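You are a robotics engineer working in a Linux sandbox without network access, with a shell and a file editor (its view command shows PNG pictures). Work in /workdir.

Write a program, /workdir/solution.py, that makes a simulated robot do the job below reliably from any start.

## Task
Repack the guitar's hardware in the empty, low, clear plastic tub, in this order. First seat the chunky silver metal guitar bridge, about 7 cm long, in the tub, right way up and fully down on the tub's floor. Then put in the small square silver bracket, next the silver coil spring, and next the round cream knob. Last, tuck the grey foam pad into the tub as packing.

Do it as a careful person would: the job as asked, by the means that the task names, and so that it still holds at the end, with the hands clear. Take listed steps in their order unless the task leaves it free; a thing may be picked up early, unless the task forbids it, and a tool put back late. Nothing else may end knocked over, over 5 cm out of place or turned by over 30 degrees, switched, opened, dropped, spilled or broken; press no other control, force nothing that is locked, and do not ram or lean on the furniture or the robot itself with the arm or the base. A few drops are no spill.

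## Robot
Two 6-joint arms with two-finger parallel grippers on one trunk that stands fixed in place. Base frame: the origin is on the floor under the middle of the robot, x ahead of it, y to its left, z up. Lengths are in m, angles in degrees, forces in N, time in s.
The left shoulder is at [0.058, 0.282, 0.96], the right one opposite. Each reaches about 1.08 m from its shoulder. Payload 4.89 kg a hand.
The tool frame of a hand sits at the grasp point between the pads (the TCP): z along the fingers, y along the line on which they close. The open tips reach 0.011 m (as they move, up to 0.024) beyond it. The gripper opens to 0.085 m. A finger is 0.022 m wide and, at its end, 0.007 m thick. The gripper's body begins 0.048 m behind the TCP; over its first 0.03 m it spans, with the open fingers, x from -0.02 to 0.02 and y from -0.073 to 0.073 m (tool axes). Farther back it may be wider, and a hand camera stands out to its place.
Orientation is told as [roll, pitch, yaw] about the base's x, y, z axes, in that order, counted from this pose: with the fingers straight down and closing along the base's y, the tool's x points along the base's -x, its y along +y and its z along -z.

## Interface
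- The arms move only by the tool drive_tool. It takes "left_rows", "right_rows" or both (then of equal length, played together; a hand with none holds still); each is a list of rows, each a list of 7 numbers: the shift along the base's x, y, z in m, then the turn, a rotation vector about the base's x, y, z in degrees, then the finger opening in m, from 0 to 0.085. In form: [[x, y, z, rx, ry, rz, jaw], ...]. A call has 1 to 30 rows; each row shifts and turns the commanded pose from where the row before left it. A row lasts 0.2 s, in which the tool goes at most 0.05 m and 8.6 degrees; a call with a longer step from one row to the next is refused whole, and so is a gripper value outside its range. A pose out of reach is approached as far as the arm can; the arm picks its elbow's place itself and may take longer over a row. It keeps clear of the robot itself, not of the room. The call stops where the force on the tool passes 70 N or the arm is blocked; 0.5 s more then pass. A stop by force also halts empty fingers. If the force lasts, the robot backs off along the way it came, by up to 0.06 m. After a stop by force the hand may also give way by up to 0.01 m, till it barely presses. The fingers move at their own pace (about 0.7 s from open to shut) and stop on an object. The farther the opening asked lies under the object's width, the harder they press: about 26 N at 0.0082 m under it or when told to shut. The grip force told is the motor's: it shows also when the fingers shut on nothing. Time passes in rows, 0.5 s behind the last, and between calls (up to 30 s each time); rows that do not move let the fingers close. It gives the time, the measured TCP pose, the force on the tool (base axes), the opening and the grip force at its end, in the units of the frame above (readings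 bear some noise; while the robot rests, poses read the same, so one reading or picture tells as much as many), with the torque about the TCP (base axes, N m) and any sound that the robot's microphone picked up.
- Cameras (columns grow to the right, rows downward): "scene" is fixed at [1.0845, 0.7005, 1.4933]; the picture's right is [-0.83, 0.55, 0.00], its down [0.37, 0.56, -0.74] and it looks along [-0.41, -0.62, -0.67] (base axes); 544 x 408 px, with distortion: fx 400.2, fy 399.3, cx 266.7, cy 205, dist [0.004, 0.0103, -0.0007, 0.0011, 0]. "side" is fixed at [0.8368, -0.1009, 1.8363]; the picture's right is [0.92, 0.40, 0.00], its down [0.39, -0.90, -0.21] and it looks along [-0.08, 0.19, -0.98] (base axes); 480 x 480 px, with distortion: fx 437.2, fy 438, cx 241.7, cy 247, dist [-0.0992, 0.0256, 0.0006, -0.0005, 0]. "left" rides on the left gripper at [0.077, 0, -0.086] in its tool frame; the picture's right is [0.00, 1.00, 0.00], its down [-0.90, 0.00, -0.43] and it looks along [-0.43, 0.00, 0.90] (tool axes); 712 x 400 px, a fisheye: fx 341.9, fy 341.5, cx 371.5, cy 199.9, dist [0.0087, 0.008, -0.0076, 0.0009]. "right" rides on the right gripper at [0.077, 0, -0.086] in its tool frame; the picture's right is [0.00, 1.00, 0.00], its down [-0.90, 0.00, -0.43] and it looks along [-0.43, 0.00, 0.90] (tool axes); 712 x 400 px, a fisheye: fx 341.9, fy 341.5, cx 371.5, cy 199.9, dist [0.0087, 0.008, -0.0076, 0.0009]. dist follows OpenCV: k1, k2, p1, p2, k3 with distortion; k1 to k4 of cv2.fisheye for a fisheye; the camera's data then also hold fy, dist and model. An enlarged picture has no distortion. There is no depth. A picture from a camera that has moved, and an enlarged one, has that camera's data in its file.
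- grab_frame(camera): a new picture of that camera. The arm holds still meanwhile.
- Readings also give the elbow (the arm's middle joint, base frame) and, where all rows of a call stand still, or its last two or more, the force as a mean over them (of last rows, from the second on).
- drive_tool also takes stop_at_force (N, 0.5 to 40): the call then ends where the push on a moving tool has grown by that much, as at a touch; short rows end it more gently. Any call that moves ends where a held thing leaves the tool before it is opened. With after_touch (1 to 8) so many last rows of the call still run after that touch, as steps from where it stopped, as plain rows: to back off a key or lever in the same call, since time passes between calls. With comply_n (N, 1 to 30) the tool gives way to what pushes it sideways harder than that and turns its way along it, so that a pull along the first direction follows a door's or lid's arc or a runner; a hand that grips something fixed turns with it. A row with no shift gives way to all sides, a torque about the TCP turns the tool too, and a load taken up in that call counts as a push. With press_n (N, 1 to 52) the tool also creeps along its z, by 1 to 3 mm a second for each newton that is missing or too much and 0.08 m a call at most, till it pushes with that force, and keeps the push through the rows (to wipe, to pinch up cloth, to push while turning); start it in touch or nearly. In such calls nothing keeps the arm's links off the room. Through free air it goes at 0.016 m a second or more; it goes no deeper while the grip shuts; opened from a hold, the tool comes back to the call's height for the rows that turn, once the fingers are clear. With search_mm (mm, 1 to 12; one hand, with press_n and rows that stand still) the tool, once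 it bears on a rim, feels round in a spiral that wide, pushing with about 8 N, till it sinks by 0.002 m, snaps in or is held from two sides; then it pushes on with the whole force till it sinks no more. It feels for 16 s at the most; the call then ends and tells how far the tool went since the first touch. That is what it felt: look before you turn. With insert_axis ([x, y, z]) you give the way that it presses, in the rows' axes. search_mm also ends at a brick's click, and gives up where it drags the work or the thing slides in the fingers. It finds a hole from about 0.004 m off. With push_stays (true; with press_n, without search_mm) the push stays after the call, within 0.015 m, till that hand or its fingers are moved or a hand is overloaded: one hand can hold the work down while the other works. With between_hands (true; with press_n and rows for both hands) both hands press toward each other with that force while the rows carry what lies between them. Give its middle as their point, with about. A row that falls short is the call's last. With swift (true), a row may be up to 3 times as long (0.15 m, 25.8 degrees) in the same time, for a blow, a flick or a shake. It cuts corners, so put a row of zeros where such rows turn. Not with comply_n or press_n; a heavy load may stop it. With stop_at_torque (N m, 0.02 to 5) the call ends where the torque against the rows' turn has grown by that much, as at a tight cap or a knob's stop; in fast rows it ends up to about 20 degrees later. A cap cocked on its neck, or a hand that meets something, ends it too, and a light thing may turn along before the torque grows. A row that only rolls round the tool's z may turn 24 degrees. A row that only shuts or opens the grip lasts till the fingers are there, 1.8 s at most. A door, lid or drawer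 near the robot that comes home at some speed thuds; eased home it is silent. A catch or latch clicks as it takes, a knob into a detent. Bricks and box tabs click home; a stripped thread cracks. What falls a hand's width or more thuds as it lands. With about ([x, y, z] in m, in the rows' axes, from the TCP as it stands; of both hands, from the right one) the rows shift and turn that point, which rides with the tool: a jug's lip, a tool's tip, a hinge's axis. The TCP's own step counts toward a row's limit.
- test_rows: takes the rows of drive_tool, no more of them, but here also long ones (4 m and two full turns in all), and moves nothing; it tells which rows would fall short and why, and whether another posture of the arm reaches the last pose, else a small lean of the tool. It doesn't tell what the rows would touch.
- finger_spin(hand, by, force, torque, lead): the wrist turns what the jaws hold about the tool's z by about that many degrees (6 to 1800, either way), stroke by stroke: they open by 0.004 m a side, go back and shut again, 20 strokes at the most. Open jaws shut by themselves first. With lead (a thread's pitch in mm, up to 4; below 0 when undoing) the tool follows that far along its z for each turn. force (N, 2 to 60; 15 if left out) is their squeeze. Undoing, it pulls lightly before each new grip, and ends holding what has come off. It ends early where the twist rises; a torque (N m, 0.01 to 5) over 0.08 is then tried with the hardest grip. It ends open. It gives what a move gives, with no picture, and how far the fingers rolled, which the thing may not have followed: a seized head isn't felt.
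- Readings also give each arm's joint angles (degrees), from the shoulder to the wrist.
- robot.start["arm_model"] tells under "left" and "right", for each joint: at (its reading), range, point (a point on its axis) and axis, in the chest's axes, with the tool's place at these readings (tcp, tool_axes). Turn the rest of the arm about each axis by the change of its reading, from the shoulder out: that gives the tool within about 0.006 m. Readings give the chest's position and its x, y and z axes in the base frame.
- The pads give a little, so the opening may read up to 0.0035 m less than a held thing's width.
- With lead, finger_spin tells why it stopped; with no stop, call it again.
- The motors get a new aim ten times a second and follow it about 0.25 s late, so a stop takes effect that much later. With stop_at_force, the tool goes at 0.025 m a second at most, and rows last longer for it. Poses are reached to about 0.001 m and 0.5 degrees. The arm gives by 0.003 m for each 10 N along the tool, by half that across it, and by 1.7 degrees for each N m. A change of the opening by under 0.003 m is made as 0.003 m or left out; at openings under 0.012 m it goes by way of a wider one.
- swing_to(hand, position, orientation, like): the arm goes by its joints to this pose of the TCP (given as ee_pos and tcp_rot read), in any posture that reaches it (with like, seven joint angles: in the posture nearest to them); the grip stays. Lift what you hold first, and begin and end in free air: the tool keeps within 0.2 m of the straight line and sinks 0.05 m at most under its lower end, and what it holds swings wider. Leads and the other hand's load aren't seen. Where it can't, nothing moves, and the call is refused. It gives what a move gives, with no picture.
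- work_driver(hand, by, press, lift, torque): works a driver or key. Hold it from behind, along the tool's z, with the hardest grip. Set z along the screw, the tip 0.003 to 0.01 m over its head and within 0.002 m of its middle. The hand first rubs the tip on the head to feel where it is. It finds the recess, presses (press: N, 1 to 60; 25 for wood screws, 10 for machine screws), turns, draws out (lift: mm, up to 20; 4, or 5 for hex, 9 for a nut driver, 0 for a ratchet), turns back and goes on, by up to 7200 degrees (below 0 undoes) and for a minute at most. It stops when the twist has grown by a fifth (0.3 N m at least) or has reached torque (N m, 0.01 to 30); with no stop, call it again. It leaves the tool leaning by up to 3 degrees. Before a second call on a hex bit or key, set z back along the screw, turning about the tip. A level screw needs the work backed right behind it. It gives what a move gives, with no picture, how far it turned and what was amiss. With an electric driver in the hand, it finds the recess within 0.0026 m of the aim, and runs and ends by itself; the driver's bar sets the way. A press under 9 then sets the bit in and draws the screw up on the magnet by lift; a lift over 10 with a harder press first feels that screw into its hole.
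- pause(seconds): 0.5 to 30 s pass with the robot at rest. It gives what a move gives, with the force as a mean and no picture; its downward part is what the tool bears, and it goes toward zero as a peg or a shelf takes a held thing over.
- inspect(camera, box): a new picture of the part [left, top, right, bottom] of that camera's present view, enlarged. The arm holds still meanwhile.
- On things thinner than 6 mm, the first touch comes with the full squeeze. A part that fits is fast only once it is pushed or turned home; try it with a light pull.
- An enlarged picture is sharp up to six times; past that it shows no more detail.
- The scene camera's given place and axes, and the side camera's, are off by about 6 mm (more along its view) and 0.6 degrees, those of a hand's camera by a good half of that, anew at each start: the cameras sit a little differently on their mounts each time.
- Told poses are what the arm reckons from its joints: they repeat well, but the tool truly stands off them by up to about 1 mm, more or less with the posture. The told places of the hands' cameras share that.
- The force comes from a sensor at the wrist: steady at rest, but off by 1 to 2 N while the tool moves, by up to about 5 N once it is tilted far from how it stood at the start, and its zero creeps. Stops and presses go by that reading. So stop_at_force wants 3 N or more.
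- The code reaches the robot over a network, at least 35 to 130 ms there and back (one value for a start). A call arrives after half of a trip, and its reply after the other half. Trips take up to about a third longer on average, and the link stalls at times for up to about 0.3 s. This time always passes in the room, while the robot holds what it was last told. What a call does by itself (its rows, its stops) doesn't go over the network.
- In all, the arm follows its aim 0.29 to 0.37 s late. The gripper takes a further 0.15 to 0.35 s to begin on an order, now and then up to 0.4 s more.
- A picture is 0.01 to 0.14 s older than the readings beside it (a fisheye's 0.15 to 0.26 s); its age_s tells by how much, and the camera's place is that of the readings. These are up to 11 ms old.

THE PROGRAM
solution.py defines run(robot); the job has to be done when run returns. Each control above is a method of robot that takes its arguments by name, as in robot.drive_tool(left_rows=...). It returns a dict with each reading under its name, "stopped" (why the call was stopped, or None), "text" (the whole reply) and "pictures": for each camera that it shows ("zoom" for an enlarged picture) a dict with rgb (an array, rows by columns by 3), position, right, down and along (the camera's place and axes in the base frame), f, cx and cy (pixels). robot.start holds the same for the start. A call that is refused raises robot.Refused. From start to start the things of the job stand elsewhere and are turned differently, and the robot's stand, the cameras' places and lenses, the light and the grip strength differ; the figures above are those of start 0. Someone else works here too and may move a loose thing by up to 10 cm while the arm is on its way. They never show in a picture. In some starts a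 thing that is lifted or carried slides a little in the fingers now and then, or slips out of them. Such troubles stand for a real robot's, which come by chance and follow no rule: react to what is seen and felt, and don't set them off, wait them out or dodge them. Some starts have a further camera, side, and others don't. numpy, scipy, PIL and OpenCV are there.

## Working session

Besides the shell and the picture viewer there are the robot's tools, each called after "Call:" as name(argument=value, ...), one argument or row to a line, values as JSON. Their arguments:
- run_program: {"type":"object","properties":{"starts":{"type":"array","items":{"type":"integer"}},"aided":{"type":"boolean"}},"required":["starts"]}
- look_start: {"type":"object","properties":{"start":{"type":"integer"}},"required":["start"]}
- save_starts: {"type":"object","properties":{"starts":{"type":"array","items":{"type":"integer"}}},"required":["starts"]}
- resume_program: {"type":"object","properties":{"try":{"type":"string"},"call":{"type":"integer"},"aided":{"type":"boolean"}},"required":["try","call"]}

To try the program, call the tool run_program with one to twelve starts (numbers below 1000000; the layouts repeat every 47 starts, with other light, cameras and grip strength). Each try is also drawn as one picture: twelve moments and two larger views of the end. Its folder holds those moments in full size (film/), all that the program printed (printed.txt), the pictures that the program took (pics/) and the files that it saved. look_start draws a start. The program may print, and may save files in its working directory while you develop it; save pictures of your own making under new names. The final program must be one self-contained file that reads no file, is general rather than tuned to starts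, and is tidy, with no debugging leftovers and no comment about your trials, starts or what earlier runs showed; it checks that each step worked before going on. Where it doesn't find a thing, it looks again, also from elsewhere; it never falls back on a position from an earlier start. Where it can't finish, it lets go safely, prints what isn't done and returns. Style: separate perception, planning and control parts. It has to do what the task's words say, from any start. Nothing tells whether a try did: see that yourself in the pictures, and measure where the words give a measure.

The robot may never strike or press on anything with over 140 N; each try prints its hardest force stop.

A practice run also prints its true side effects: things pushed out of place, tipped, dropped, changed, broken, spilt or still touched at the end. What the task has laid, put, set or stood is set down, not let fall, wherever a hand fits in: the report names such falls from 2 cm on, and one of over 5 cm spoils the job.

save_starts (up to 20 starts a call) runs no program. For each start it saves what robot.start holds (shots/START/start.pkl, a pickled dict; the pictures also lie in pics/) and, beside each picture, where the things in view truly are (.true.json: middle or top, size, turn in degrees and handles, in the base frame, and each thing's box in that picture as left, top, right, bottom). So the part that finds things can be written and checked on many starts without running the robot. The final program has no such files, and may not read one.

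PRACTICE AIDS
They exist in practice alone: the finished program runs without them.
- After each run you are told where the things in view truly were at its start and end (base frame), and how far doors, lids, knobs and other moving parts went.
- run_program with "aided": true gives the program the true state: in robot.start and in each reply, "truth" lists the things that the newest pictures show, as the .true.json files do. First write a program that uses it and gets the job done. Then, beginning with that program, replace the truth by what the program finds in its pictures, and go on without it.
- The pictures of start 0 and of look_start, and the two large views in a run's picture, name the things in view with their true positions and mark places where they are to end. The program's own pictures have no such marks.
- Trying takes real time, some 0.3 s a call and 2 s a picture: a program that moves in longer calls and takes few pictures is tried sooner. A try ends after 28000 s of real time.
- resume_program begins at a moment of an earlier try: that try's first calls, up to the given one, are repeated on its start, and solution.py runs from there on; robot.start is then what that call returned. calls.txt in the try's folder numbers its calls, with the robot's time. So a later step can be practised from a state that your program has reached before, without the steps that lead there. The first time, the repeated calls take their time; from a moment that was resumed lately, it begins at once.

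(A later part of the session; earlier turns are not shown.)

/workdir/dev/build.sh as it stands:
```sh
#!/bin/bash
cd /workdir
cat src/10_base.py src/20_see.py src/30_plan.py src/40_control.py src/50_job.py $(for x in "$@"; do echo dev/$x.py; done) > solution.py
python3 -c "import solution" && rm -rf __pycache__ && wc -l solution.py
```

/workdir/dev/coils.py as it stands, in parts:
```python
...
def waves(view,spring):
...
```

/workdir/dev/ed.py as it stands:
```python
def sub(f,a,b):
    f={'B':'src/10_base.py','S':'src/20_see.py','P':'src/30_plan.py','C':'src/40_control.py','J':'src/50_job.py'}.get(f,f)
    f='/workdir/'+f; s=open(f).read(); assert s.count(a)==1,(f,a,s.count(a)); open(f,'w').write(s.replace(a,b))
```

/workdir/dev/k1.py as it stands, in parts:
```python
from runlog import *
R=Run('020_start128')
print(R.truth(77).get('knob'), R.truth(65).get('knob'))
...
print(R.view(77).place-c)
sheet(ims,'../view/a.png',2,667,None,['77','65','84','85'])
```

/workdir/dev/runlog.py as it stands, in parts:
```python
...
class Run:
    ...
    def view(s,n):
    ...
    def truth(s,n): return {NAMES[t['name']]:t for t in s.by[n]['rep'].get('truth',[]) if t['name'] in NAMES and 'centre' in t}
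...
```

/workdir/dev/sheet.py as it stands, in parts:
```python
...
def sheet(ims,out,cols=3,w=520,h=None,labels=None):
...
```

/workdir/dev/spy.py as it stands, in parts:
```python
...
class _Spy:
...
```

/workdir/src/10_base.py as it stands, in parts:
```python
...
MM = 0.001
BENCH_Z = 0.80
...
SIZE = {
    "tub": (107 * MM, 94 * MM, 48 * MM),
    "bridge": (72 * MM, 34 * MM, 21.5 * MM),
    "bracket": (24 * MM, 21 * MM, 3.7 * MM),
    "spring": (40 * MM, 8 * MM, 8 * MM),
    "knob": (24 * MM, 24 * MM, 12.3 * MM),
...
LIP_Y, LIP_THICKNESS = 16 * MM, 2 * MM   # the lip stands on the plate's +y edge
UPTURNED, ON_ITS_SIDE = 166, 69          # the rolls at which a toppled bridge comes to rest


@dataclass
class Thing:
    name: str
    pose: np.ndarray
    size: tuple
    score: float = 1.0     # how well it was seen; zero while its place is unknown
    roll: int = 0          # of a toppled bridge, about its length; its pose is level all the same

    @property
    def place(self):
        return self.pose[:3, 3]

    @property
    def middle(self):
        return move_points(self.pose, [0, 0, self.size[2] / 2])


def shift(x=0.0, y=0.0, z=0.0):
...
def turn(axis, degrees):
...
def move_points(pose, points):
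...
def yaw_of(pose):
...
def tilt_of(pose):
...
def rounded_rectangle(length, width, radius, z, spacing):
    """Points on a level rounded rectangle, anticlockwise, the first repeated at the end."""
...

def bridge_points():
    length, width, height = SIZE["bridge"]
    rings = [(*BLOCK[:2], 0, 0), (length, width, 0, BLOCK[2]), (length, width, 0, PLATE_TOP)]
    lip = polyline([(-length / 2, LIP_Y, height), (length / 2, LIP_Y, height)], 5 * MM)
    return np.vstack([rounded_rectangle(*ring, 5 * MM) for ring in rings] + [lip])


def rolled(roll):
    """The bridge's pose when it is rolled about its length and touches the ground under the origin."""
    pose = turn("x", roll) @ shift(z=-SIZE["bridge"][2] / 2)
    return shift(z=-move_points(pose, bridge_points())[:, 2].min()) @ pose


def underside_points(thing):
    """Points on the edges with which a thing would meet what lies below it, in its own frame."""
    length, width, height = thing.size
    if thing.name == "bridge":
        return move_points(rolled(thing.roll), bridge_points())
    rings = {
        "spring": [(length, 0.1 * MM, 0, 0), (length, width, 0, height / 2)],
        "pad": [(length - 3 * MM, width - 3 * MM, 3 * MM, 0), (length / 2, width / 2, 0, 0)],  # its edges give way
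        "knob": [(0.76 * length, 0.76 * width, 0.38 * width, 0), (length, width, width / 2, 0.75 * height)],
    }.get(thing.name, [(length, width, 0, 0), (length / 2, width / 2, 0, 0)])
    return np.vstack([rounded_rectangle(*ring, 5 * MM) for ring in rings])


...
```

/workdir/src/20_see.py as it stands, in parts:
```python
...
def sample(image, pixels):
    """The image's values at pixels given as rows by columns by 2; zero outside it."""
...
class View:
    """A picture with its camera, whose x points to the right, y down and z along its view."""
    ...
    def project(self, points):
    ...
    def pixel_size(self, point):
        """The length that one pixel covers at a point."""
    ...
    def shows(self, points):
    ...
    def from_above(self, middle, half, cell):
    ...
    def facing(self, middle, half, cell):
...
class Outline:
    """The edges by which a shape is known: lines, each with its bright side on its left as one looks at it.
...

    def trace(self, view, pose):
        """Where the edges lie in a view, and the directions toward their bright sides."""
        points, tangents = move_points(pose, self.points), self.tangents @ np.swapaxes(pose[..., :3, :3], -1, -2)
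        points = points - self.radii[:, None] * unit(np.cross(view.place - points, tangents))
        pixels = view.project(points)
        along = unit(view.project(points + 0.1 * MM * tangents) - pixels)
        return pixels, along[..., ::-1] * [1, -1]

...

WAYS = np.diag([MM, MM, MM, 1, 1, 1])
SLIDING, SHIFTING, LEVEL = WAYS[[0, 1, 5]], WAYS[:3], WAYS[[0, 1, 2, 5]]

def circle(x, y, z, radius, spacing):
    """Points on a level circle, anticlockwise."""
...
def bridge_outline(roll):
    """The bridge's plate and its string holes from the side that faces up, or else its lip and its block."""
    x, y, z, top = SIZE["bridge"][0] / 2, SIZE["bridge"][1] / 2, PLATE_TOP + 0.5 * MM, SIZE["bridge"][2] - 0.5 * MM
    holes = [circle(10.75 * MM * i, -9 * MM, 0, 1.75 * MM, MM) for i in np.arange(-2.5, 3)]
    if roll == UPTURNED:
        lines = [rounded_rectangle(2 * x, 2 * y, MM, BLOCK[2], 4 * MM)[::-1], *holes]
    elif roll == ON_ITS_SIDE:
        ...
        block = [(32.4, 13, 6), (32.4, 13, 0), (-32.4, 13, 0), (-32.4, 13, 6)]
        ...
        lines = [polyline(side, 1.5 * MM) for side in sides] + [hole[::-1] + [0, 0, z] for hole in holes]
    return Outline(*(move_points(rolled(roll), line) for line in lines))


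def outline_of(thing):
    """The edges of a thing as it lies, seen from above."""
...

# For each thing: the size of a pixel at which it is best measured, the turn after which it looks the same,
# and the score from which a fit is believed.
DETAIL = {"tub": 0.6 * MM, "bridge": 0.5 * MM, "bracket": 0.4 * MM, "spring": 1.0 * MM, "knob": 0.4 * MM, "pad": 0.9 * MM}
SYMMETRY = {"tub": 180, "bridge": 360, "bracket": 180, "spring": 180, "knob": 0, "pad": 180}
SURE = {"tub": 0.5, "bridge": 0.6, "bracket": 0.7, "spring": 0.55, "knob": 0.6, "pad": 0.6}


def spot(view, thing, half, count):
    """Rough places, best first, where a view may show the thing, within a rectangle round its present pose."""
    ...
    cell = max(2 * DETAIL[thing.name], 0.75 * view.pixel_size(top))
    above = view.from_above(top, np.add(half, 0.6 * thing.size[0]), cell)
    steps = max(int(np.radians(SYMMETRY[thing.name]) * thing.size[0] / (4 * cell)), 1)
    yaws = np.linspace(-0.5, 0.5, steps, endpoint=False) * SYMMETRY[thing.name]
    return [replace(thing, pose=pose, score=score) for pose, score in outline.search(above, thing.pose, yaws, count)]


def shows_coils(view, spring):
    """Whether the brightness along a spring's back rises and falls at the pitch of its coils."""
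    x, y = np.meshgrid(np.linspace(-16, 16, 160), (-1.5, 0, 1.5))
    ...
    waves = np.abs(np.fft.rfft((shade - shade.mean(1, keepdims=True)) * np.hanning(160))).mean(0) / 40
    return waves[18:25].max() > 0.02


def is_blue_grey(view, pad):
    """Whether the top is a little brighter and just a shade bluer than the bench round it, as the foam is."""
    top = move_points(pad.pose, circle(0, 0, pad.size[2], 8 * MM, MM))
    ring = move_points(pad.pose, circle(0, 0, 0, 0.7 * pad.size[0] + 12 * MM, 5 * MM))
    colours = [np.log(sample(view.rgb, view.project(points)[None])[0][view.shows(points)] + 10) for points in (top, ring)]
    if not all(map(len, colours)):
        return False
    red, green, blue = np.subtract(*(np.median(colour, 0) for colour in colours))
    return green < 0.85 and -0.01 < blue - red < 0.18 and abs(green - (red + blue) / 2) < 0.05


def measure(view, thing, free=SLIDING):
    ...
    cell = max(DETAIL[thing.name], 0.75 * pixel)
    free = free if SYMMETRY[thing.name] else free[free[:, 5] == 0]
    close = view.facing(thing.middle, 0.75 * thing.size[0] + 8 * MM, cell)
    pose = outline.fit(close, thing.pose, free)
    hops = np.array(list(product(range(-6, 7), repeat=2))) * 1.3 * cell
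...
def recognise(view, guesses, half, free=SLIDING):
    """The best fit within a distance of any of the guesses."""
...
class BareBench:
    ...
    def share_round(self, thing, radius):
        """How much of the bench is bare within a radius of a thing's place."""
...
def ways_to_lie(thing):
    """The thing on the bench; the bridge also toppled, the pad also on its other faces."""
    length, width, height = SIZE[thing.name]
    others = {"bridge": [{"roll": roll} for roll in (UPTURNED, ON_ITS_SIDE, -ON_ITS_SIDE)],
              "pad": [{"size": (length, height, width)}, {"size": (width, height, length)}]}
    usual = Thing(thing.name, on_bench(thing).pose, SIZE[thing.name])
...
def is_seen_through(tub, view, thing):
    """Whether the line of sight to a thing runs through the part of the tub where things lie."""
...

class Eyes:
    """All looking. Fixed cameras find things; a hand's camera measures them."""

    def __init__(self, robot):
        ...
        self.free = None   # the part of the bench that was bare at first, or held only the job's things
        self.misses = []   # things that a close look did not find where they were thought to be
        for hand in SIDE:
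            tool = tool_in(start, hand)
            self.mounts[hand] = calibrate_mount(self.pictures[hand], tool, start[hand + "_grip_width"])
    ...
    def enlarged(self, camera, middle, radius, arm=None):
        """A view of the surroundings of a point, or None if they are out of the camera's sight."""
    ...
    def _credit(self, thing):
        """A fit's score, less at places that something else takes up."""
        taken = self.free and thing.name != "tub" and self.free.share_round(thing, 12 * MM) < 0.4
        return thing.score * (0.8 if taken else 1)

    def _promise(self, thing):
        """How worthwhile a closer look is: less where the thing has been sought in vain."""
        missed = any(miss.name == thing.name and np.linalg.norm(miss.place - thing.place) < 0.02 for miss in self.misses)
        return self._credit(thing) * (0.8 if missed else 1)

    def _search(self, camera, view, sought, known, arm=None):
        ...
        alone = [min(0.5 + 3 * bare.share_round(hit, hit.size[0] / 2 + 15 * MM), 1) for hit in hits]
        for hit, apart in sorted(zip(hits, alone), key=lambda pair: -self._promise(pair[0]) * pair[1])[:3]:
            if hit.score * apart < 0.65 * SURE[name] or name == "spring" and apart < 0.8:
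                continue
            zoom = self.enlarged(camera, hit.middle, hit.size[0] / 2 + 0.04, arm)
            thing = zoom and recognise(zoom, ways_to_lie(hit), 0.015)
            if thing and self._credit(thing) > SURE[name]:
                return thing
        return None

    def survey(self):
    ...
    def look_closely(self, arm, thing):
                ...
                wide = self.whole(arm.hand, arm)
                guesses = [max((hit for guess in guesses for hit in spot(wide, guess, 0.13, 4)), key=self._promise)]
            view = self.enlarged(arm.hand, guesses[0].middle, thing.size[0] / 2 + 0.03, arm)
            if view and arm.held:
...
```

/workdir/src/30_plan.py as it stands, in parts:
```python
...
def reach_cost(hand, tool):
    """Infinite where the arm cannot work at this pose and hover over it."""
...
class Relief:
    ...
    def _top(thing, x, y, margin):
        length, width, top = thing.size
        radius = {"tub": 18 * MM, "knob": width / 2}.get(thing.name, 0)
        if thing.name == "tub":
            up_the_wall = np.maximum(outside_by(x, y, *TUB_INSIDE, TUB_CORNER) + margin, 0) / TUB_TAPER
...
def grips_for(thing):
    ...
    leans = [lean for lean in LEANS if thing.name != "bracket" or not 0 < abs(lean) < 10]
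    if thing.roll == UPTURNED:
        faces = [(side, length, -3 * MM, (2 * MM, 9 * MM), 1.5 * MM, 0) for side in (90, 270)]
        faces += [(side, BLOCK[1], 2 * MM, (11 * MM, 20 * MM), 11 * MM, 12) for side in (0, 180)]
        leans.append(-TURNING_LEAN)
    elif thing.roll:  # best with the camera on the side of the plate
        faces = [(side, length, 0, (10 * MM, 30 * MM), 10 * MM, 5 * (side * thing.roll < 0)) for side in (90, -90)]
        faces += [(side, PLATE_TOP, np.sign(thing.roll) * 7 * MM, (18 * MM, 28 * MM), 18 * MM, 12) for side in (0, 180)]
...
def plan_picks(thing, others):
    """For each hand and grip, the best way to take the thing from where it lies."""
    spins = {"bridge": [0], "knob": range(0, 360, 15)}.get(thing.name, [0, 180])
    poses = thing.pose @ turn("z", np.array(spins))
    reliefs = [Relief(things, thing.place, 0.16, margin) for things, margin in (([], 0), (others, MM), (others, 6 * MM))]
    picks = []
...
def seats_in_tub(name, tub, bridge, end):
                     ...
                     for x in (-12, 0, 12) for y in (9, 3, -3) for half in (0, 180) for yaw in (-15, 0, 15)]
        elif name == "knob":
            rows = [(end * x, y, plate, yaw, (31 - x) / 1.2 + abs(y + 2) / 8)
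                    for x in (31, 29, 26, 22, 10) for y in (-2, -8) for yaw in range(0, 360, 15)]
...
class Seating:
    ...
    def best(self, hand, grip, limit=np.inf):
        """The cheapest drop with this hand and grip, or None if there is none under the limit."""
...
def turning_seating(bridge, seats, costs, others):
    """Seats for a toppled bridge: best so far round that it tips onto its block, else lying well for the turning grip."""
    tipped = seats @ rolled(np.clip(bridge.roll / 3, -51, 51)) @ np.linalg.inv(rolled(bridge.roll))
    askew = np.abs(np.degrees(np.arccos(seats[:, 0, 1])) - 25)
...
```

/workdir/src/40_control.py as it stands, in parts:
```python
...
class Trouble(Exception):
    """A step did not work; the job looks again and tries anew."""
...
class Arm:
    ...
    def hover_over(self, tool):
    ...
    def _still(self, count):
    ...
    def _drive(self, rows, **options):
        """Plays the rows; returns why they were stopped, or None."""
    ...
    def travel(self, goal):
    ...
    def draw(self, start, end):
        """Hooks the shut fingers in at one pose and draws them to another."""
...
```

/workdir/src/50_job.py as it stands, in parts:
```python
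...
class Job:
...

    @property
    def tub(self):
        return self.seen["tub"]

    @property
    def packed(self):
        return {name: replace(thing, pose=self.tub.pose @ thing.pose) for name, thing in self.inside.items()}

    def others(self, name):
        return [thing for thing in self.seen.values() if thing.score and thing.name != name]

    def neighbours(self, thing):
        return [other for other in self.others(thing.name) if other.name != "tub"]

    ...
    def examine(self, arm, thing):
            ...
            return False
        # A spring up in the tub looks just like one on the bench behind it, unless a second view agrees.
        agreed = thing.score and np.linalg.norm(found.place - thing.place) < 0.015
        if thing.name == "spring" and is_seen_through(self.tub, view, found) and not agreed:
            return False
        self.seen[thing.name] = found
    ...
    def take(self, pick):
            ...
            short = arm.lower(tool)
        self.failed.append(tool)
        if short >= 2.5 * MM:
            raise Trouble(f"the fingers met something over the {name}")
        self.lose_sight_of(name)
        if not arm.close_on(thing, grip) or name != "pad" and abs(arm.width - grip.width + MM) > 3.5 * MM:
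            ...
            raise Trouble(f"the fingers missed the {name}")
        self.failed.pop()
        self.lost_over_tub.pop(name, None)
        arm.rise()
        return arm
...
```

View /workdir/view/a.png

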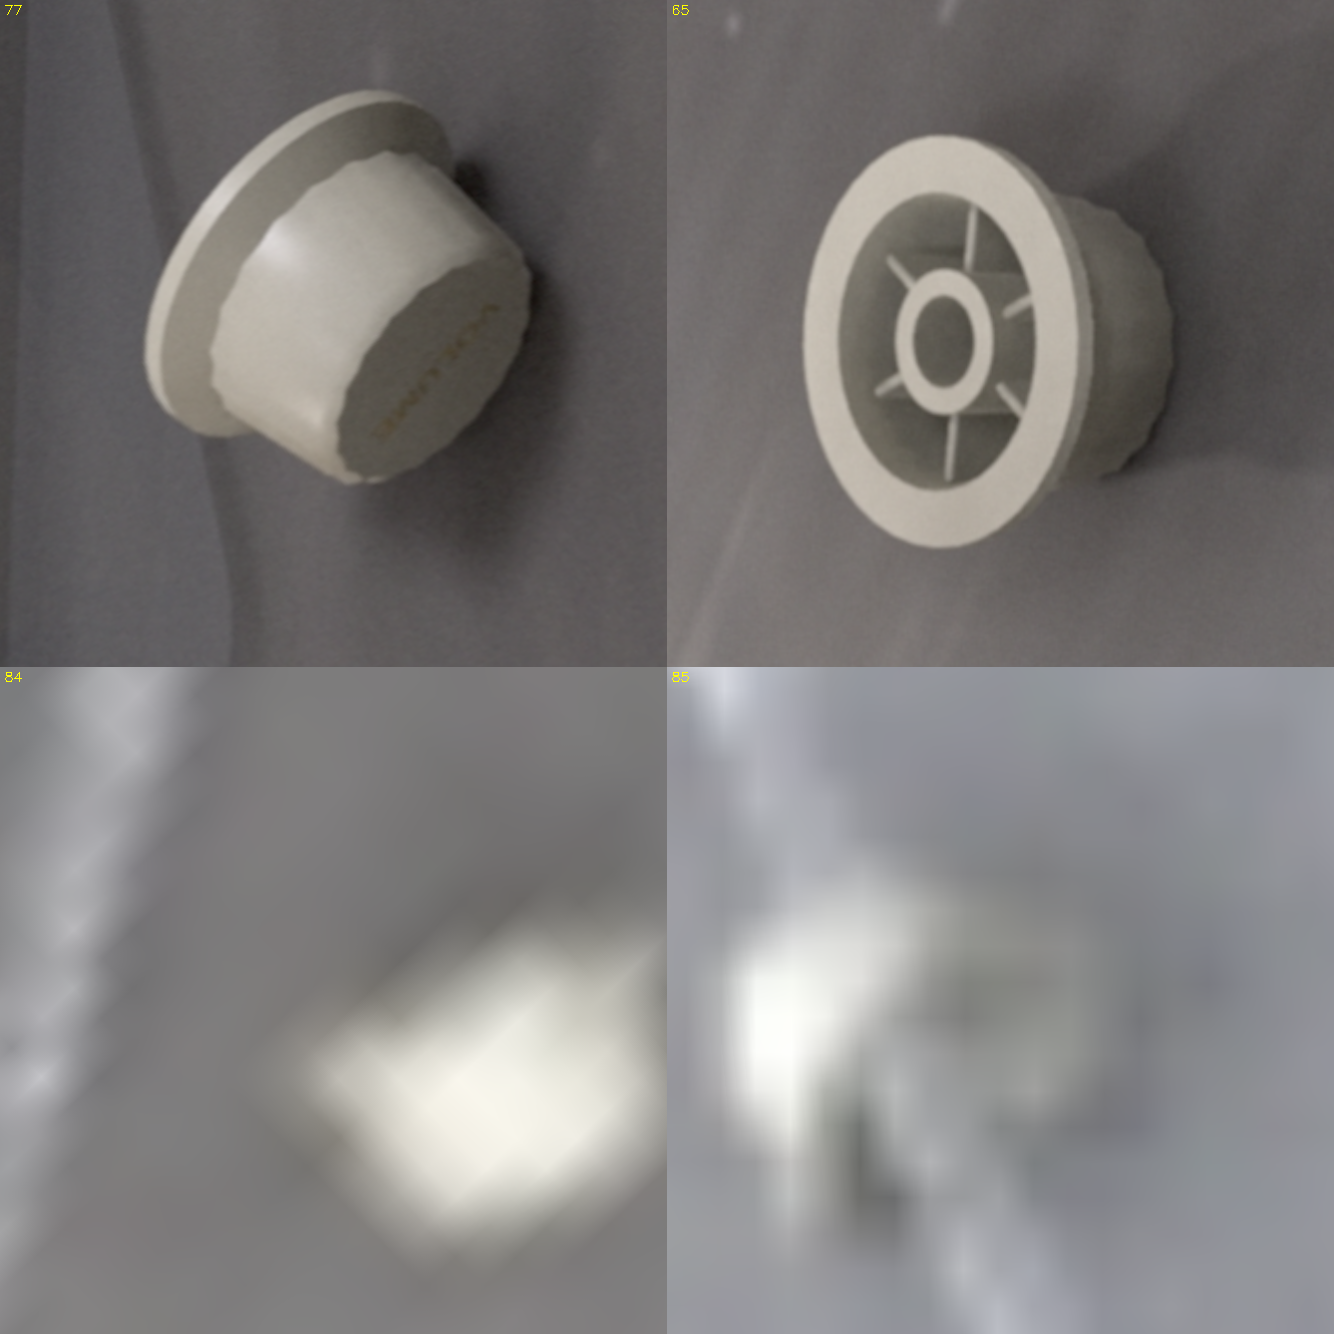

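```bash
cd /workdir/dev; cp -r ../src ../src_bak_020; grep -n "roll\b\|rolled\|SYMMETRY\|bridge_points" ../src/*.py | grep -v "roll_of\|axis, roll" | cut -c1-170; cat > e10.py <<'E'
from ed import sub
# ---- geometry
sub('B','''UPTURNED, ON_ITS_SIDE = 166, 69          # the rolls at which a toppled bridge comes to rest
''','''UPTURNED, ON_ITS_SIDE = 166, 69          # the rolls at which a toppled bridge comes to rest
ON_ITS_FLANGE, ON_ITS_RIM = 180, 76      # and those of the knob, which otherwise lies with its flange up
''')
sub('B','''    roll: int = 0          # of a toppled bridge, about its length; its pose is level all the same
''','''    roll: int = 0          # how far it has tumbled about its length; its pose is level all the same

    @property
    def needs_righting(self):
        return self.name == "bridge" and self.roll != 0
''')
sub('B','''def bridge_points():
    length, width, height = SIZE["bridge"]
    rings''','''def body_points(name):
    """Points on the edges of the bridge or the knob."""
    length, width, height = SIZE[name]
    if name == "knob":
        rings = [(16.4 * MM, 0), (length, height - 1.3 * MM), (length, height)]
        return np.vstack([rounded_rectangle(across, across, across / 2, z, 2 * MM) for across, z in rings])
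    rings''')
sub('B','''def rolled(roll):
    """The bridge's pose when it is rolled about its length and touches the ground under the origin."""
    pose = turn("x", roll) @ shift(z=-SIZE["bridge"][2] / 2)
    return shift(z=-move_points(pose, bridge_points())[:, 2].min()) @ pose
''','''def rolled(name, roll):
    """A body's pose when it is rolled about its length and touches the ground under the origin."""
    pose = turn("x", roll) @ shift(z=-SIZE[name][2] / 2)
    return shift(z=-move_points(pose, body_points(name))[:, 2].min()) @ pose
''')
sub('B','''    if thing.name == "bridge":
        return move_points(rolled(thing.roll), bridge_points())
''','''    if thing.name == "bridge" or thing.roll:
        return move_points(rolled(thing.name, thing.roll), body_points(thing.name))
''')
# ---- perception
sub('S','''move_points(rolled(roll), line)''','''move_points(rolled("bridge", roll), line)''')
sub('S','''    def trace(self, view, pose):
        """Where the edges lie in a view, and the directions toward their bright sides."""
''','''    def filtered(self, view):
        """The view in which the edges show best."""
        return view

    def trace(self, view, pose):
        """Where the edges lie in a view, and the directions toward their bright sides."""
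''')
sub('S','''WAYS = np.diag([MM, MM, MM, 1, 1, 1])
''','''class CreamSilhouette(Outline):
    """The border of a cream body against the bench, from whatever side it is seen."""

    def __init__(self, points):
        self.points = points

    def filtered(self, view):
        _, green, blue = np.moveaxis(cv2.GaussianBlur(view.rgb, None, 0.6) + 10, -1, 0)
        return View((green * (green / blue) ** 4)[..., None], view.pose, view.lens, view.clear)

    def trace(self, view, pose):
        """Where rays from the body's middle leave its picture, and the directions back into it."""
        directions = circle(0, 0, 0, 1, 0.13)[:-1, :2]
        corners = view.project(move_points(pose, self.points))
        middle = corners.mean(-2, keepdims=True)
        extents = np.max((corners - middle) @ directions.T, -2)
        ranges = extents[..., None, :] / np.maximum(directions @ directions.T, 1e-3)
        return middle + ranges.min(-1)[..., None] * directions, -directions[ranges.argmin(-1)]


WAYS = np.diag([MM, MM, MM, 1, 1, 1])
''')
sub('S','''    if name == "knob":
        return Outline(circle(0, 0, height, 12.1''','''    if name == "knob" and thing.roll:
        return CreamSilhouette(underside_points(thing))
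    if name == "knob":
        return Outline(circle(0, 0, height, 12.1''')
sub('S','''# For each thing: the size of a pixel at which it is best measured, the turn after which it looks the same,
# and the score from which a fit is believed.
''','''# For each thing: the size of a pixel at which it is best measured, and the score from which a fit is believed.
''')
sub('S','''SYMMETRY = {"tub": 180, "bridge": 360, "bracket": 180, "spring": 180, "knob": 0, "pad": 180}
''','')
sub('S','''"knob": 0.6, "pad": 0.6}
''','''"knob": 0.6, "pad": 0.6}
CERTAIN = 0.8   # a score at which no better fit is looked for
''')
sub('B','''    @property
    def place(self):
        return self.pose[:3, 3]

    @property
    def middle(self):''','''    @property
    def symmetry(self):
        """The turn after which it looks the same; zero if it is round."""
        if self.name == "bridge" or self.roll == ON_ITS_RIM:
            return 360
        return 0 if self.name == "knob" else 180

    @property
    def place(self):
        return self.pose[:3, 3]

    @property
    def middle(self):''')
sub('S','''    above = view.from_above(top, np.add(half, 0.6 * thing.size[0]), cell)
    steps = max(int(np.radians(SYMMETRY[thing.name]) * thing.size[0] / (4 * cell)), 1)
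    yaws = np.linspace(-0.5, 0.5, steps, endpoint=False) * SYMMETRY[thing.name]
''','''    above = outline.filtered(view.from_above(top, np.add(half, 0.6 * thing.size[0]), cell))
    steps = max(int(np.radians(thing.symmetry) * thing.size[0] / (4 * cell)), 1)
    yaws = np.linspace(-0.5, 0.5, steps, endpoint=False) * thing.symmetry
''')
sub('S','''    """Whether the brightness along a spring's back rises and falls at the pitch of its coils."""''',
'''    """Whether the brightness along a spring's back rises and falls mainly at the pitch of its coils."""''')
sub('S','''    return waves[18:25].max() > 0.02
''','''    return waves[18:25].max() > max(0.02, 0.6 * waves[4:16].max())
''')
sub('S','''def is_blue_grey(view, pad):
    """Whether the top is a little brighter and just a shade bluer than the bench round it, as the foam is."""
    top = move_points(pad.pose, circle(0, 0, pad.size[2], 8 * MM, MM))
    ring = move_points(pad.pose, circle(0, 0, 0, 0.7 * pad.size[0] + 12 * MM, 5 * MM))
    colours = [np.log(sample(view.rgb, view.project(points)[None])[0][view.shows(points)] + 10) for points in (top, ring)]
    if not all(map(len, colours)):
        return False
    red, green, blue = np.subtract(*(np.median(colour, 0) for colour in colours))
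    return green < 0.85 and -0.01 < blue - red < 0.18 and abs(green - (red + blue) / 2) < 0.05
''','''def has_its_colour(view, thing):
    """Whether, against the bench round it, the knob is cream or the pad a bluish grey."""
    own = move_points(thing.pose, circle(0, 0, thing.size[2] if thing.name == "pad" else 10 * MM, 6 * MM, MM))
    ring = move_points(thing.pose, circle(0, 0, 0, 0.7 * thing.size[0] + 12 * MM, 5 * MM))
    colours = [np.log(sample(view.rgb, view.project(points)[None])[0][view.shows(points)] + 10) for points in (own, ring)]
    if not all(map(len, colours)):
        return False
    red, green, blue = np.subtract(*(np.median(colour, 0) for colour in colours))
    if thing.name == "knob":
        return 0.03 < green - blue < 0.3 and abs(red - green) < 0.08
    return green < 0.85 and -0.01 < blue - red < 0.18 and abs(green - (red + blue) / 2) < 0.05
''')
sub('S','''    free = free if SYMMETRY[thing.name] else free[free[:, 5] == 0]
    close = view.facing(thing.middle, 0.75 * thing.size[0] + 8 * MM, cell)
''','''    free = free if thing.symmetry else free[free[:, 5] == 0]
    close = outline.filtered(view.facing(thing.middle, 0.75 * thing.size[0] + 8 * MM, cell))
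''')
sub('S','''    if thing.name == "spring" and pixel < 0.3 * MM and not shows_coils(view, thing) \\
            or thing.name == "pad" and not is_blue_grey(view, thing):
        thing.score /= 2
    elif abs(thing.roll) == ON_ITS_SIDE:  # plain outlines, which other things half fit too
''','''    by_colour = isinstance(outline, CreamSilhouette)
    if thing.name == "spring" and pixel < 0.3 * MM and not shows_coils(view, thing) \\
            or (by_colour or thing.name == "pad") and not has_its_colour(view, thing):
        thing.score /= 2
    elif by_colour or abs(thing.roll) == ON_ITS_SIDE:  # plain outlines, which other things half fit too
''')
sub('S','''    """The thing on the bench; the bridge also toppled, the pad also on its other faces."""''',
'''    """The thing on the bench, first as usual and then in the other ways in which it can come to rest."""''')
sub('S','''              "pad": [{"size"''','''              "knob": [{"roll": ON_ITS_FLANGE}, {"roll": ON_ITS_RIM, "size": (length, 18 * MM, width)}],
              "pad": [{"size"''')
sub('S','''        self.misses = []   # things that a close look did not find where they were thought to be
''','''        self.misses = []   # things that a close look did not find where they were thought to be
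        self.fumbles = []  # things that it did find, but the fingers did not
''')
sub('S','''        """A fit's score, less at places that something else takes up."""
        taken = self.free and thing.name != "tub" and self.free.share_round(thing, 12 * MM) < 0.4
        return thing.score * (0.8 if taken else 1)
''','''        """A fit's score, less at places that something else takes up or that the fingers have left empty."""
        taken = self.free and thing.name != "tub" and self.free.share_round(thing, 12 * MM) < 0.4
        return thing.score * (0.8 if taken else 1) * 0.95 ** count_at(thing, self.fumbles)
''')
sub('S','''        missed = any(miss.name == thing.name and np.linalg.norm(miss.place - thing.place) < 0.02 for miss in self.misses)
        return self._credit(thing) * (0.8 if missed else 1)
''','''        return self._credit(thing) * (0.8 if count_at(thing, self.misses) else 1)
''')
sub('S','''class Eyes:
''','''def count_at(thing, sightings, distance=0.02):
    """How many of the sightings are of this thing, at about this place."""
    return sum(seen.name == thing.name and np.linalg.norm(seen.place - thing.place) < distance for seen in sightings)


class Eyes:
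''')
sub('S','''        for hit, apart in sorted(zip(hits, alone), key=lambda pair: -self._promise(pair[0]) * pair[1])[:3]:
            if hit.score * apart < 0.65 * SURE[name] or name == "spring" and apart < 0.8:
                continue
            zoom = self.enlarged(camera, hit.middle, hit.size[0] / 2 + 0.04, arm)
            thing = zoom and recognise(zoom, ways_to_lie(hit), 0.015)
            if thing and self._credit(thing) > SURE[name]:
                return thing
        return None
''','''        likely, fits = [], []
        for hit, apart in sorted(zip(hits, alone), key=lambda pair: -self._promise(pair[0]) * pair[1]):
            if hit.score * apart > 0.65 * SURE[name] and (name != "spring" or apart > 0.8) and not count_at(hit, likely, 0.01):
                likely.append(hit)
        for hit in likely[:3]:
            if zoom := self.enlarged(camera, hit.middle, hit.size[0] / 2 + 0.04, arm):
                fits.append(recognise(zoom, ways_to_lie(hit), 0.015))
                if self._credit(fits[-1]) > CERTAIN:
                    break
        return max((fit for fit in fits if self._credit(fit) > SURE[name]), key=self._credit, default=None)
''')
sub('S','''                guesses = [max((hit for guess in guesses for hit in spot(wide, guess, 0.13, 4)), key=self._promise)]
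''','''                guesses = ways_to_lie(max((hit for guess in guesses for hit in spot(wide, guess, 0.13, 4)), key=self._promise))
''')
# ---- planning
sub('P','''    if thing.roll == UPTURNED:
''','''    if thing.roll == ON_ITS_FLANGE:
        faces = [(0, 18 * MM, 0, (3 * MM, height), 3 * MM, 0)]
    elif thing.roll == ON_ITS_RIM:
        faces = [(side, length, -5 * MM, (9 * MM, 15 * MM), 3 * MM, 0) for side in (90, 270)]
        faces += [(side, 15 * MM, 0, (3 * MM, 18 * MM), 3 * MM, 4) for side in (0, 180)]
    elif thing.roll == UPTURNED:
''')
sub('P','''    spins = {"bridge": [0], "knob": range(0, 360, 15)}.get(thing.name, [0, 180])
    poses = thing.pose @ turn("z", np.array(spins))
''','''    poses = thing.pose @ turn("z", np.arange(0, 360, thing.symmetry or 15))
''')
sub('P','''rolled(np.clip(bridge.roll / 3, -51, 51)) @ np.linalg.inv(rolled(bridge.roll))''','''rolled("bridge", np.clip(bridge.roll / 3, -51, 51)) @ np.linalg.inv(rolled("bridge", bridge.roll))''')
sub('P','''    if thing.roll:
        return turning_seating''','''    if thing.needs_righting:
        return turning_seating''')
sub('P','''        radius = {"tub": 18 * MM, "knob": width / 2}.get(thing.name, 0)
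''','''        radius = 18 * MM if thing.name == "tub" else 0 if thing.symmetry else width / 2
''')
# ---- job
sub('J','''        if thing.roll:
            return self.relay''','''        if thing.needs_righting:
            return self.relay''')
sub('J','''        # A spring up in the tub looks just like one on the bench behind it, unless a second view agrees.
        agreed = thing.score and np.linalg.norm(found.place - thing.place) < 0.015
        if thing.name == "spring" and is_seen_through(self.tub, view, found) and not agreed:
''','''        # A plain shape up in the tub looks just like one on the bench behind it, unless a second view agrees.
        plain = found.name == "spring" or found.name == "knob" and found.roll
        agreed = thing.score and np.linalg.norm(found.place - thing.place) < 0.015
        if plain and is_seen_through(self.tub, view, found) and not agreed:
''')
sub('J','''        self.failed.append(tool)
        if short >= 2.5 * MM:
''','''        self.failed.append(tool)
        self.eyes.fumbles.append(thing)
        if short >= 2.5 * MM:
''')
sub('J','''        self.failed.pop()
''','''        self.failed.pop()
        self.eyes.fumbles.pop()
''')
E
python3 e10.py && ./build.sh && cat > k2.py <<'E'
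from runlog import *
import time
R=Run('020_start128'); ims=[]
for n in (77,76,84,85,81,65):
    v=R.view(n); t=R.truth(n).get('knob') or t; c=np.array(t['centre'])
    g=Thing('knob',shift(*c[:2],BENCH_Z),SIZE['knob'])
    for w in ways_to_lie(g):
        t0=time.time(); h=spot(v,w,0.025,1)[0]; f=recognise(v,[w],0.025); print(n,w.roll,f'coarse {h.score:.2f} fine {f.score:.2f}',np.round((f.middle-c)*1e3,1),f'yaw {yaw_of(f.pose):.0f}',has_its_colour(v,f),f'{time.time()-t0:.2f}s')
        if w.roll==76:
            o=outline_of(f); cl=o.filtered(v.facing(f.middle,0.026,max(0.0004,.75*v.pixel_size(f.middle)))); cl.slopes; cl.rgb=np.repeat(np.clip(cl.rgb/np.percentile(cl.rgb,99)*255,0,255),3,-1)
            ims.append(draw(cl,o,f.pose,500))
sheet(ims,'../view/a.png',3,500,None,list('123456'))
E
python3 k2.py
```

```text
../src/10_base.py:52:    roll: int = 0          # of a toppled bridge, about its length; its pose is level all the same
../src/10_base.py:163:def bridge_points():
../src/10_base.py:170:def rolled(roll):
../src/10_base.py:171:    """The bridge's pose when it is rolled about its length and touches the ground under the origin."""
../src/10_base.py:172:    pose = turn("x", roll) @ shift(z=-SIZE["bridge"][2] / 2)
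../src/10_base.py:173:    return shift(z=-move_points(pose, bridge_points())[:, 2].min()) @ pose
../src/10_base.py:180:        return move_points(rolled(thing.roll), bridge_points())
../src/20_see.py:203:def bridge_outline(roll):
../src/20_see.py:207:    if roll == UPTURNED:
../src/20_see.py:209:    elif roll == ON_ITS_SIDE:
../src/20_see.py:214:        edge = BLOCK[2] if roll else z
../src/20_see.py:218:    return Outline(*(move_points(rolled(roll), line) for line in lines))
../src/20_see.py:229:        return bridge_outline(thing.roll)
../src/20_see.py:245:SYMMETRY = {"tub": 180, "bridge": 360, "bracket": 180, "spring": 180, "knob": 0, "pad": 180}
../src/20_see.py:255:    steps = max(int(np.radians(SYMMETRY[thing.name]) * thing.size[0] / (4 * cell)), 1)
../src/20_see.py:256:    yaws = np.linspace(-0.5, 0.5, steps, endpoint=False) * SYMMETRY[thing.name]
../src/20_see.py:284:    free = free if SYMMETRY[thing.name] else free[free[:, 5] == 0]
../src/20_see.py:293:    elif abs(thing.roll) == ON_ITS_SIDE:  # plain outlines, which other things half fit too
../src/20_see.py:366:    others = {"bridge": [{"roll": roll} for roll in (UPTURNED, ON_ITS_SIDE, -ON_ITS_SIDE)],
../src/20_see.py:387:    return not bridge.roll and tilt_of(bridge.pose) < 3 and bridge.place[2] < BENCH_Z + TUB_FLOOR + 3.5 * MM
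../src/30_plan.py:44:    return tool @ turn("z", -roll)
../src/30_plan.py:53:    cost = np.maximum(stretch - EASY_STRETCH, 0) / (10 * MM) + roll / 180
../src/30_plan.py:54:    return np.where((stretch < MAX_STRETCH) & (roll < MAX_ROLL) & wrist_is_clear, cost, np.inf)
../src/30_plan.py:77:        elif thing.name == "bridge" and not thing.roll:
../src/30_plan.py:143:    if thing.roll == UPTURNED:
../src/30_plan.py:147:    elif thing.roll:  # best with the camera on the side of the plate
../src/30_plan.py:148:        faces = [(side, length, 0, (10 * MM, 30 * MM), 10 * MM, 5 * (side * thing.roll < 0)) for side in (90, -90)]
../src/30_plan.py:149:        faces += [(side, PLATE_TOP, np.sign(thing.roll) * 7 * MM, (18 * MM, 28 * MM), 18 * MM, 12) for side in (0, 180)]
../src/30_plan.py:279:        tool = tool_pose(hand, position, axis + push * outward / np.linalg.norm(outward), roll)
../src/30_plan.py:302:    tipped = seats @ rolled(np.clip(bridge.roll / 3, -51, 51)) @ np.linalg.inv(rolled(bridge.roll))
../src/30_plan.py:320:    if thing.roll:
../src/50_job.py:162:        if (thing.size, thing.roll) != (pick.thing.size, pick.thing.roll) or not is_near(tool, pick.tool, 0.015, 12) or \
../src/50_job.py:285:        if thing.roll:
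1617 solution.py
77 0 coarse 0.24 fine 0.18 [ 6.   0.1 -3.9] yaw 0 True 0.07s
77 180 coarse 0.79 fine 0.28 [ 8.7 -5.  -3.9] yaw 0 True 0.10s
77 76 coarse 0.94 fine 0.66 [-3.6 -0.3  2. ] yaw 38 True 0.33s
76 0 coarse 0.26 fine 0.20 [ 5.6  0.4 -3.9] yaw 0 True 0.06s
76 180 coarse 0.81 fine 0.34 [ 8.  -4.9 -3.9] yaw 0 True 0.09s
76 76 coarse 0.94 fine 0.61 [-3.8 -0.6  2. ] yaw 40 True 0.34s
84 0 coarse 0.15 fine 0.17 [ 30.3 -31.2  -3.9] yaw 0 False 0.05s
84 180 coarse 0.90 fine 0.43 [-6.6 -1.5 -3.9] yaw 0 True 0.07s
84 76 coarse 0.95 fine 0.74 [-12.6   0.2   2. ] yaw 48 True 0.10s
85 0 coarse 0.24 fine 0.24 [-6.7 -2.8 -3.9] yaw 0 True 0.04s
85 180 coarse 0.74 fine 0.49 [-11.4  -0.1  -3.9] yaw 0 True 0.06s
85 76 coarse 0.85 fine 0.54 [-8.6 -0.4  2. ] yaw 52 True 0.11s
81 0 coarse 0.15 fine 0.33 [ 4.3 -6.9 -3.9] yaw 0 True 0.05s
81 180 coarse 0.41 fine 0.36 [ 8.3 -6.3 -3.9] yaw 0 True 0.08s
81 76 coarse 0.49 fine 0.56 [ 3.5 -0.4  2. ] yaw -38 True 0.29s
65 0 coarse 0.98 fine 0.95 [-1.1 -0.1  0.1] yaw 0 True 0.07s
65 180 coarse 0.70 fine 0.21 [9.4 5.3 0.1] yaw 0 False 0.11s
65 76 coarse 0.90 fine 0.55 [-4.4 -2.9  6. ] yaw 129 True 0.31s
```

View /workdir/view/a.png

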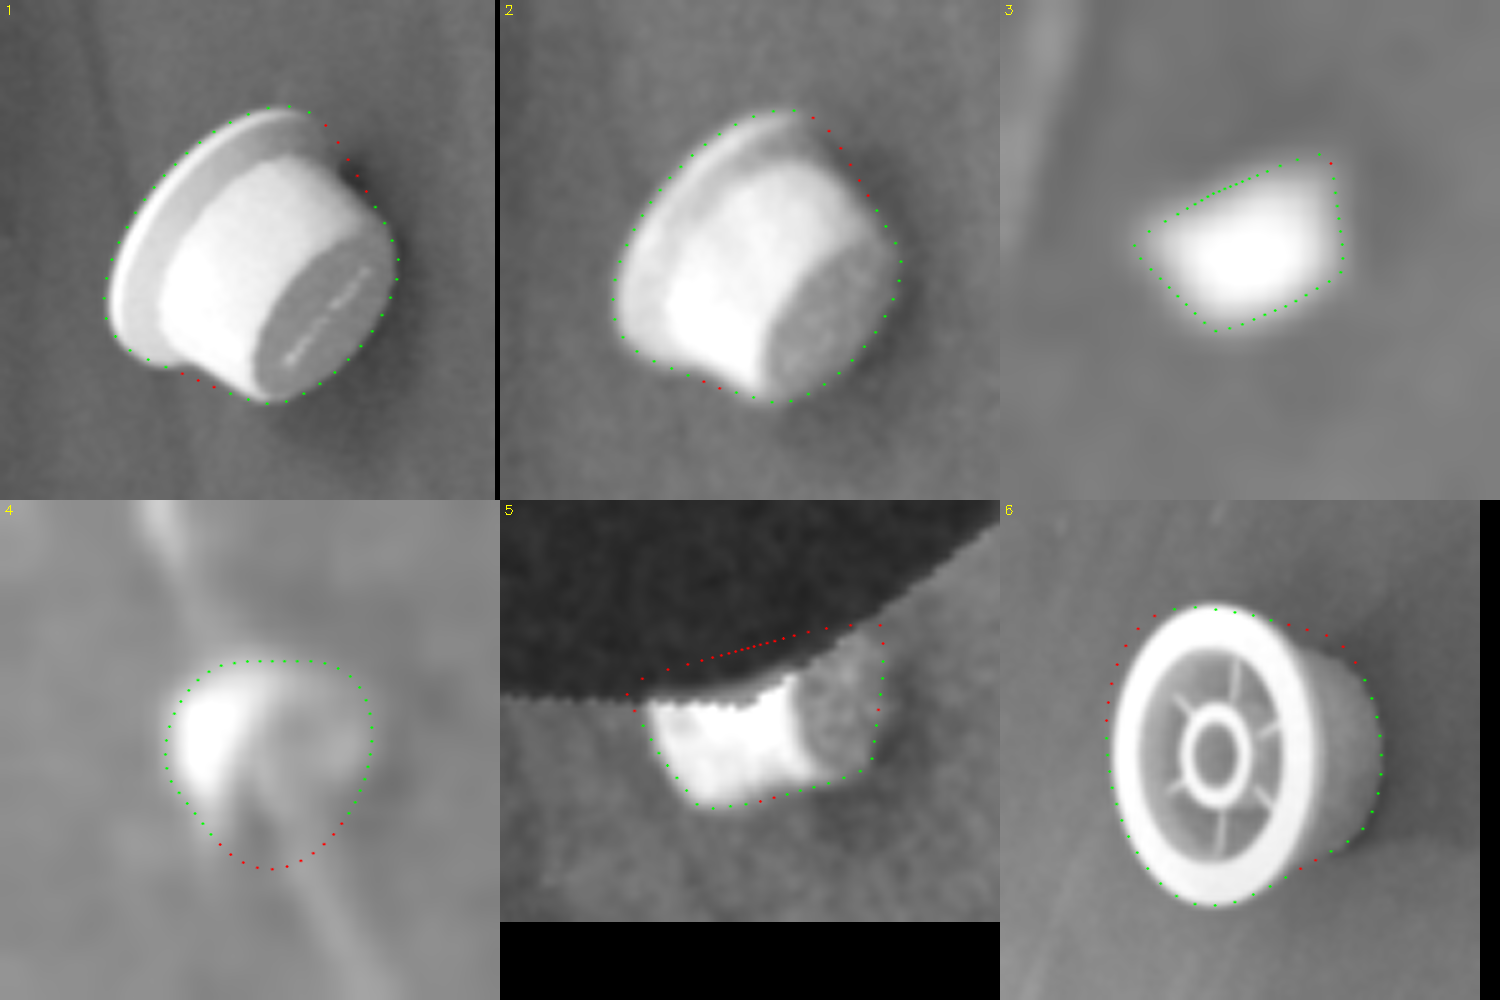

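```bash
cd /workdir/dev; cat > e11.py <<'E'
from ed import sub
sub('S','''    cell = max(DETAIL[thing.name], 0.75 * pixel)
''','''    by_colour = isinstance(outline, CreamSilhouette)
    cell = max(DETAIL[thing.name] * (1.6 if by_colour else 1), 0.75 * pixel)
''')
sub('S','''    by_colour = isinstance(outline, CreamSilhouette)
    if thing.name == "spring"''','''    if thing.name == "spring"''')
E
python3 e11.py; python3 k2.py | grep -v " 0 coarse" ; cat > tumble.py <<'E'


ORDER = ("bridge", "knob")
STEPS_PER_THING = 40
_LEFT = [3]
_rng = np.random.default_rng()
_put_in, _picks_for = Job.put_in, Job.picks_for
def _picks_leaning(self, thing):
    picks = _picks_for(self, thing)
    if thing.name == "knob" and _LEFT[0] > 1:
        picks = [replace(p, cost=p.cost + (45 - (180 - tilt_of(p.tool))) / 3) for p in picks]
    return picks
def _put_in_tumbling(self, arm, drop):
    if arm.held.name == "knob" and _LEFT[0] > 0:
        _LEFT[0] -= 1
        t = self.tub.place; a = _rng.uniform(0, 2 * np.pi)
        x, y = (np.clip(t[0] + 0.1 * np.cos(a), 0.84, 0.93), t[1] + 0.11 * np.sign(np.sin(a))) if _LEFT[0] == 0 else (0.86, np.clip(arm.pose[1, 3], -0.3, 0.3))
        if np.hypot(x - t[0], y - t[1]) < 0.1: y = t[1] + 0.12 * np.sign(y - t[1])
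        best = None
        for yaw in range(0, 360, 15):
            for ang in range(-110, 111, 10):
                g = shift(x, y, BENCH_Z + 0.075) @ turn("z", yaw) @ shift(*-arm.pose[:3, 3]) @ arm.pose @ turn("y", ang)
                if np.isfinite(reach_cost(arm.hand, g)) and tilt_of(g) > 128:
                    c = -abs(ang) / 10 + reach_cost(arm.hand, g)
                    if best is None or c < best[0]: best = c, g, ang
        print("TUMBLE", best[2])
        arm.travel(arm.hover_over(best[1]))
        arm.opening, keep = arm.grip.width + 0.012, arm.opening
        arm._drive(arm._still(8))
        self.eyes.enlarged('scene', np.array([x, y, BENCH_Z]), 0.12)
        print("LANDED", _Spy.me.T['knob'])
        arm.left_behind, arm.held = arm.in_hand, None
        raise Trouble("tumbled")
    return _put_in(self, arm, drop)
Job.put_in, Job.picks_for = _put_in_tumbling, _picks_leaning
E
./build.sh spy tumble
```

```text
77 180 coarse 0.79 fine 0.39 [ 7.5 -4.6 -3.9] yaw 0 True 0.10s
77 76 coarse 0.94 fine 0.70 [-3.5 -0.3  2. ] yaw 39 True 0.32s
76 180 coarse 0.81 fine 0.38 [ 7.4 -4.7 -3.9] yaw 0 True 0.08s
76 76 coarse 0.94 fine 0.70 [-3.7 -0.7  2. ] yaw 39 True 0.30s
84 180 coarse 0.90 fine 0.43 [-6.6 -1.5 -3.9] yaw 0 True 0.06s
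84 76 coarse 0.95 fine 0.74 [-12.6   0.2   2. ] yaw 48 True 0.10s
85 180 coarse 0.74 fine 0.49 [-11.4  -0.1  -3.9] yaw 0 True 0.08s
85 76 coarse 0.85 fine 0.54 [-8.6 -0.4  2. ] yaw 52 True 0.12s
81 180 coarse 0.41 fine 0.38 [ 8.3 -6.5 -3.9] yaw 0 True 0.09s
81 76 coarse 0.49 fine 0.61 [ 3.5 -0.4  2. ] yaw -37 True 0.30s
65 180 coarse 0.70 fine 0.39 [8.8 5.9 0.1] yaw 0 True 0.11s
65 76 coarse 0.90 fine 0.63 [-4.5 -2.9  6. ] yaw 128 True 0.33s
1712 solution.py
```

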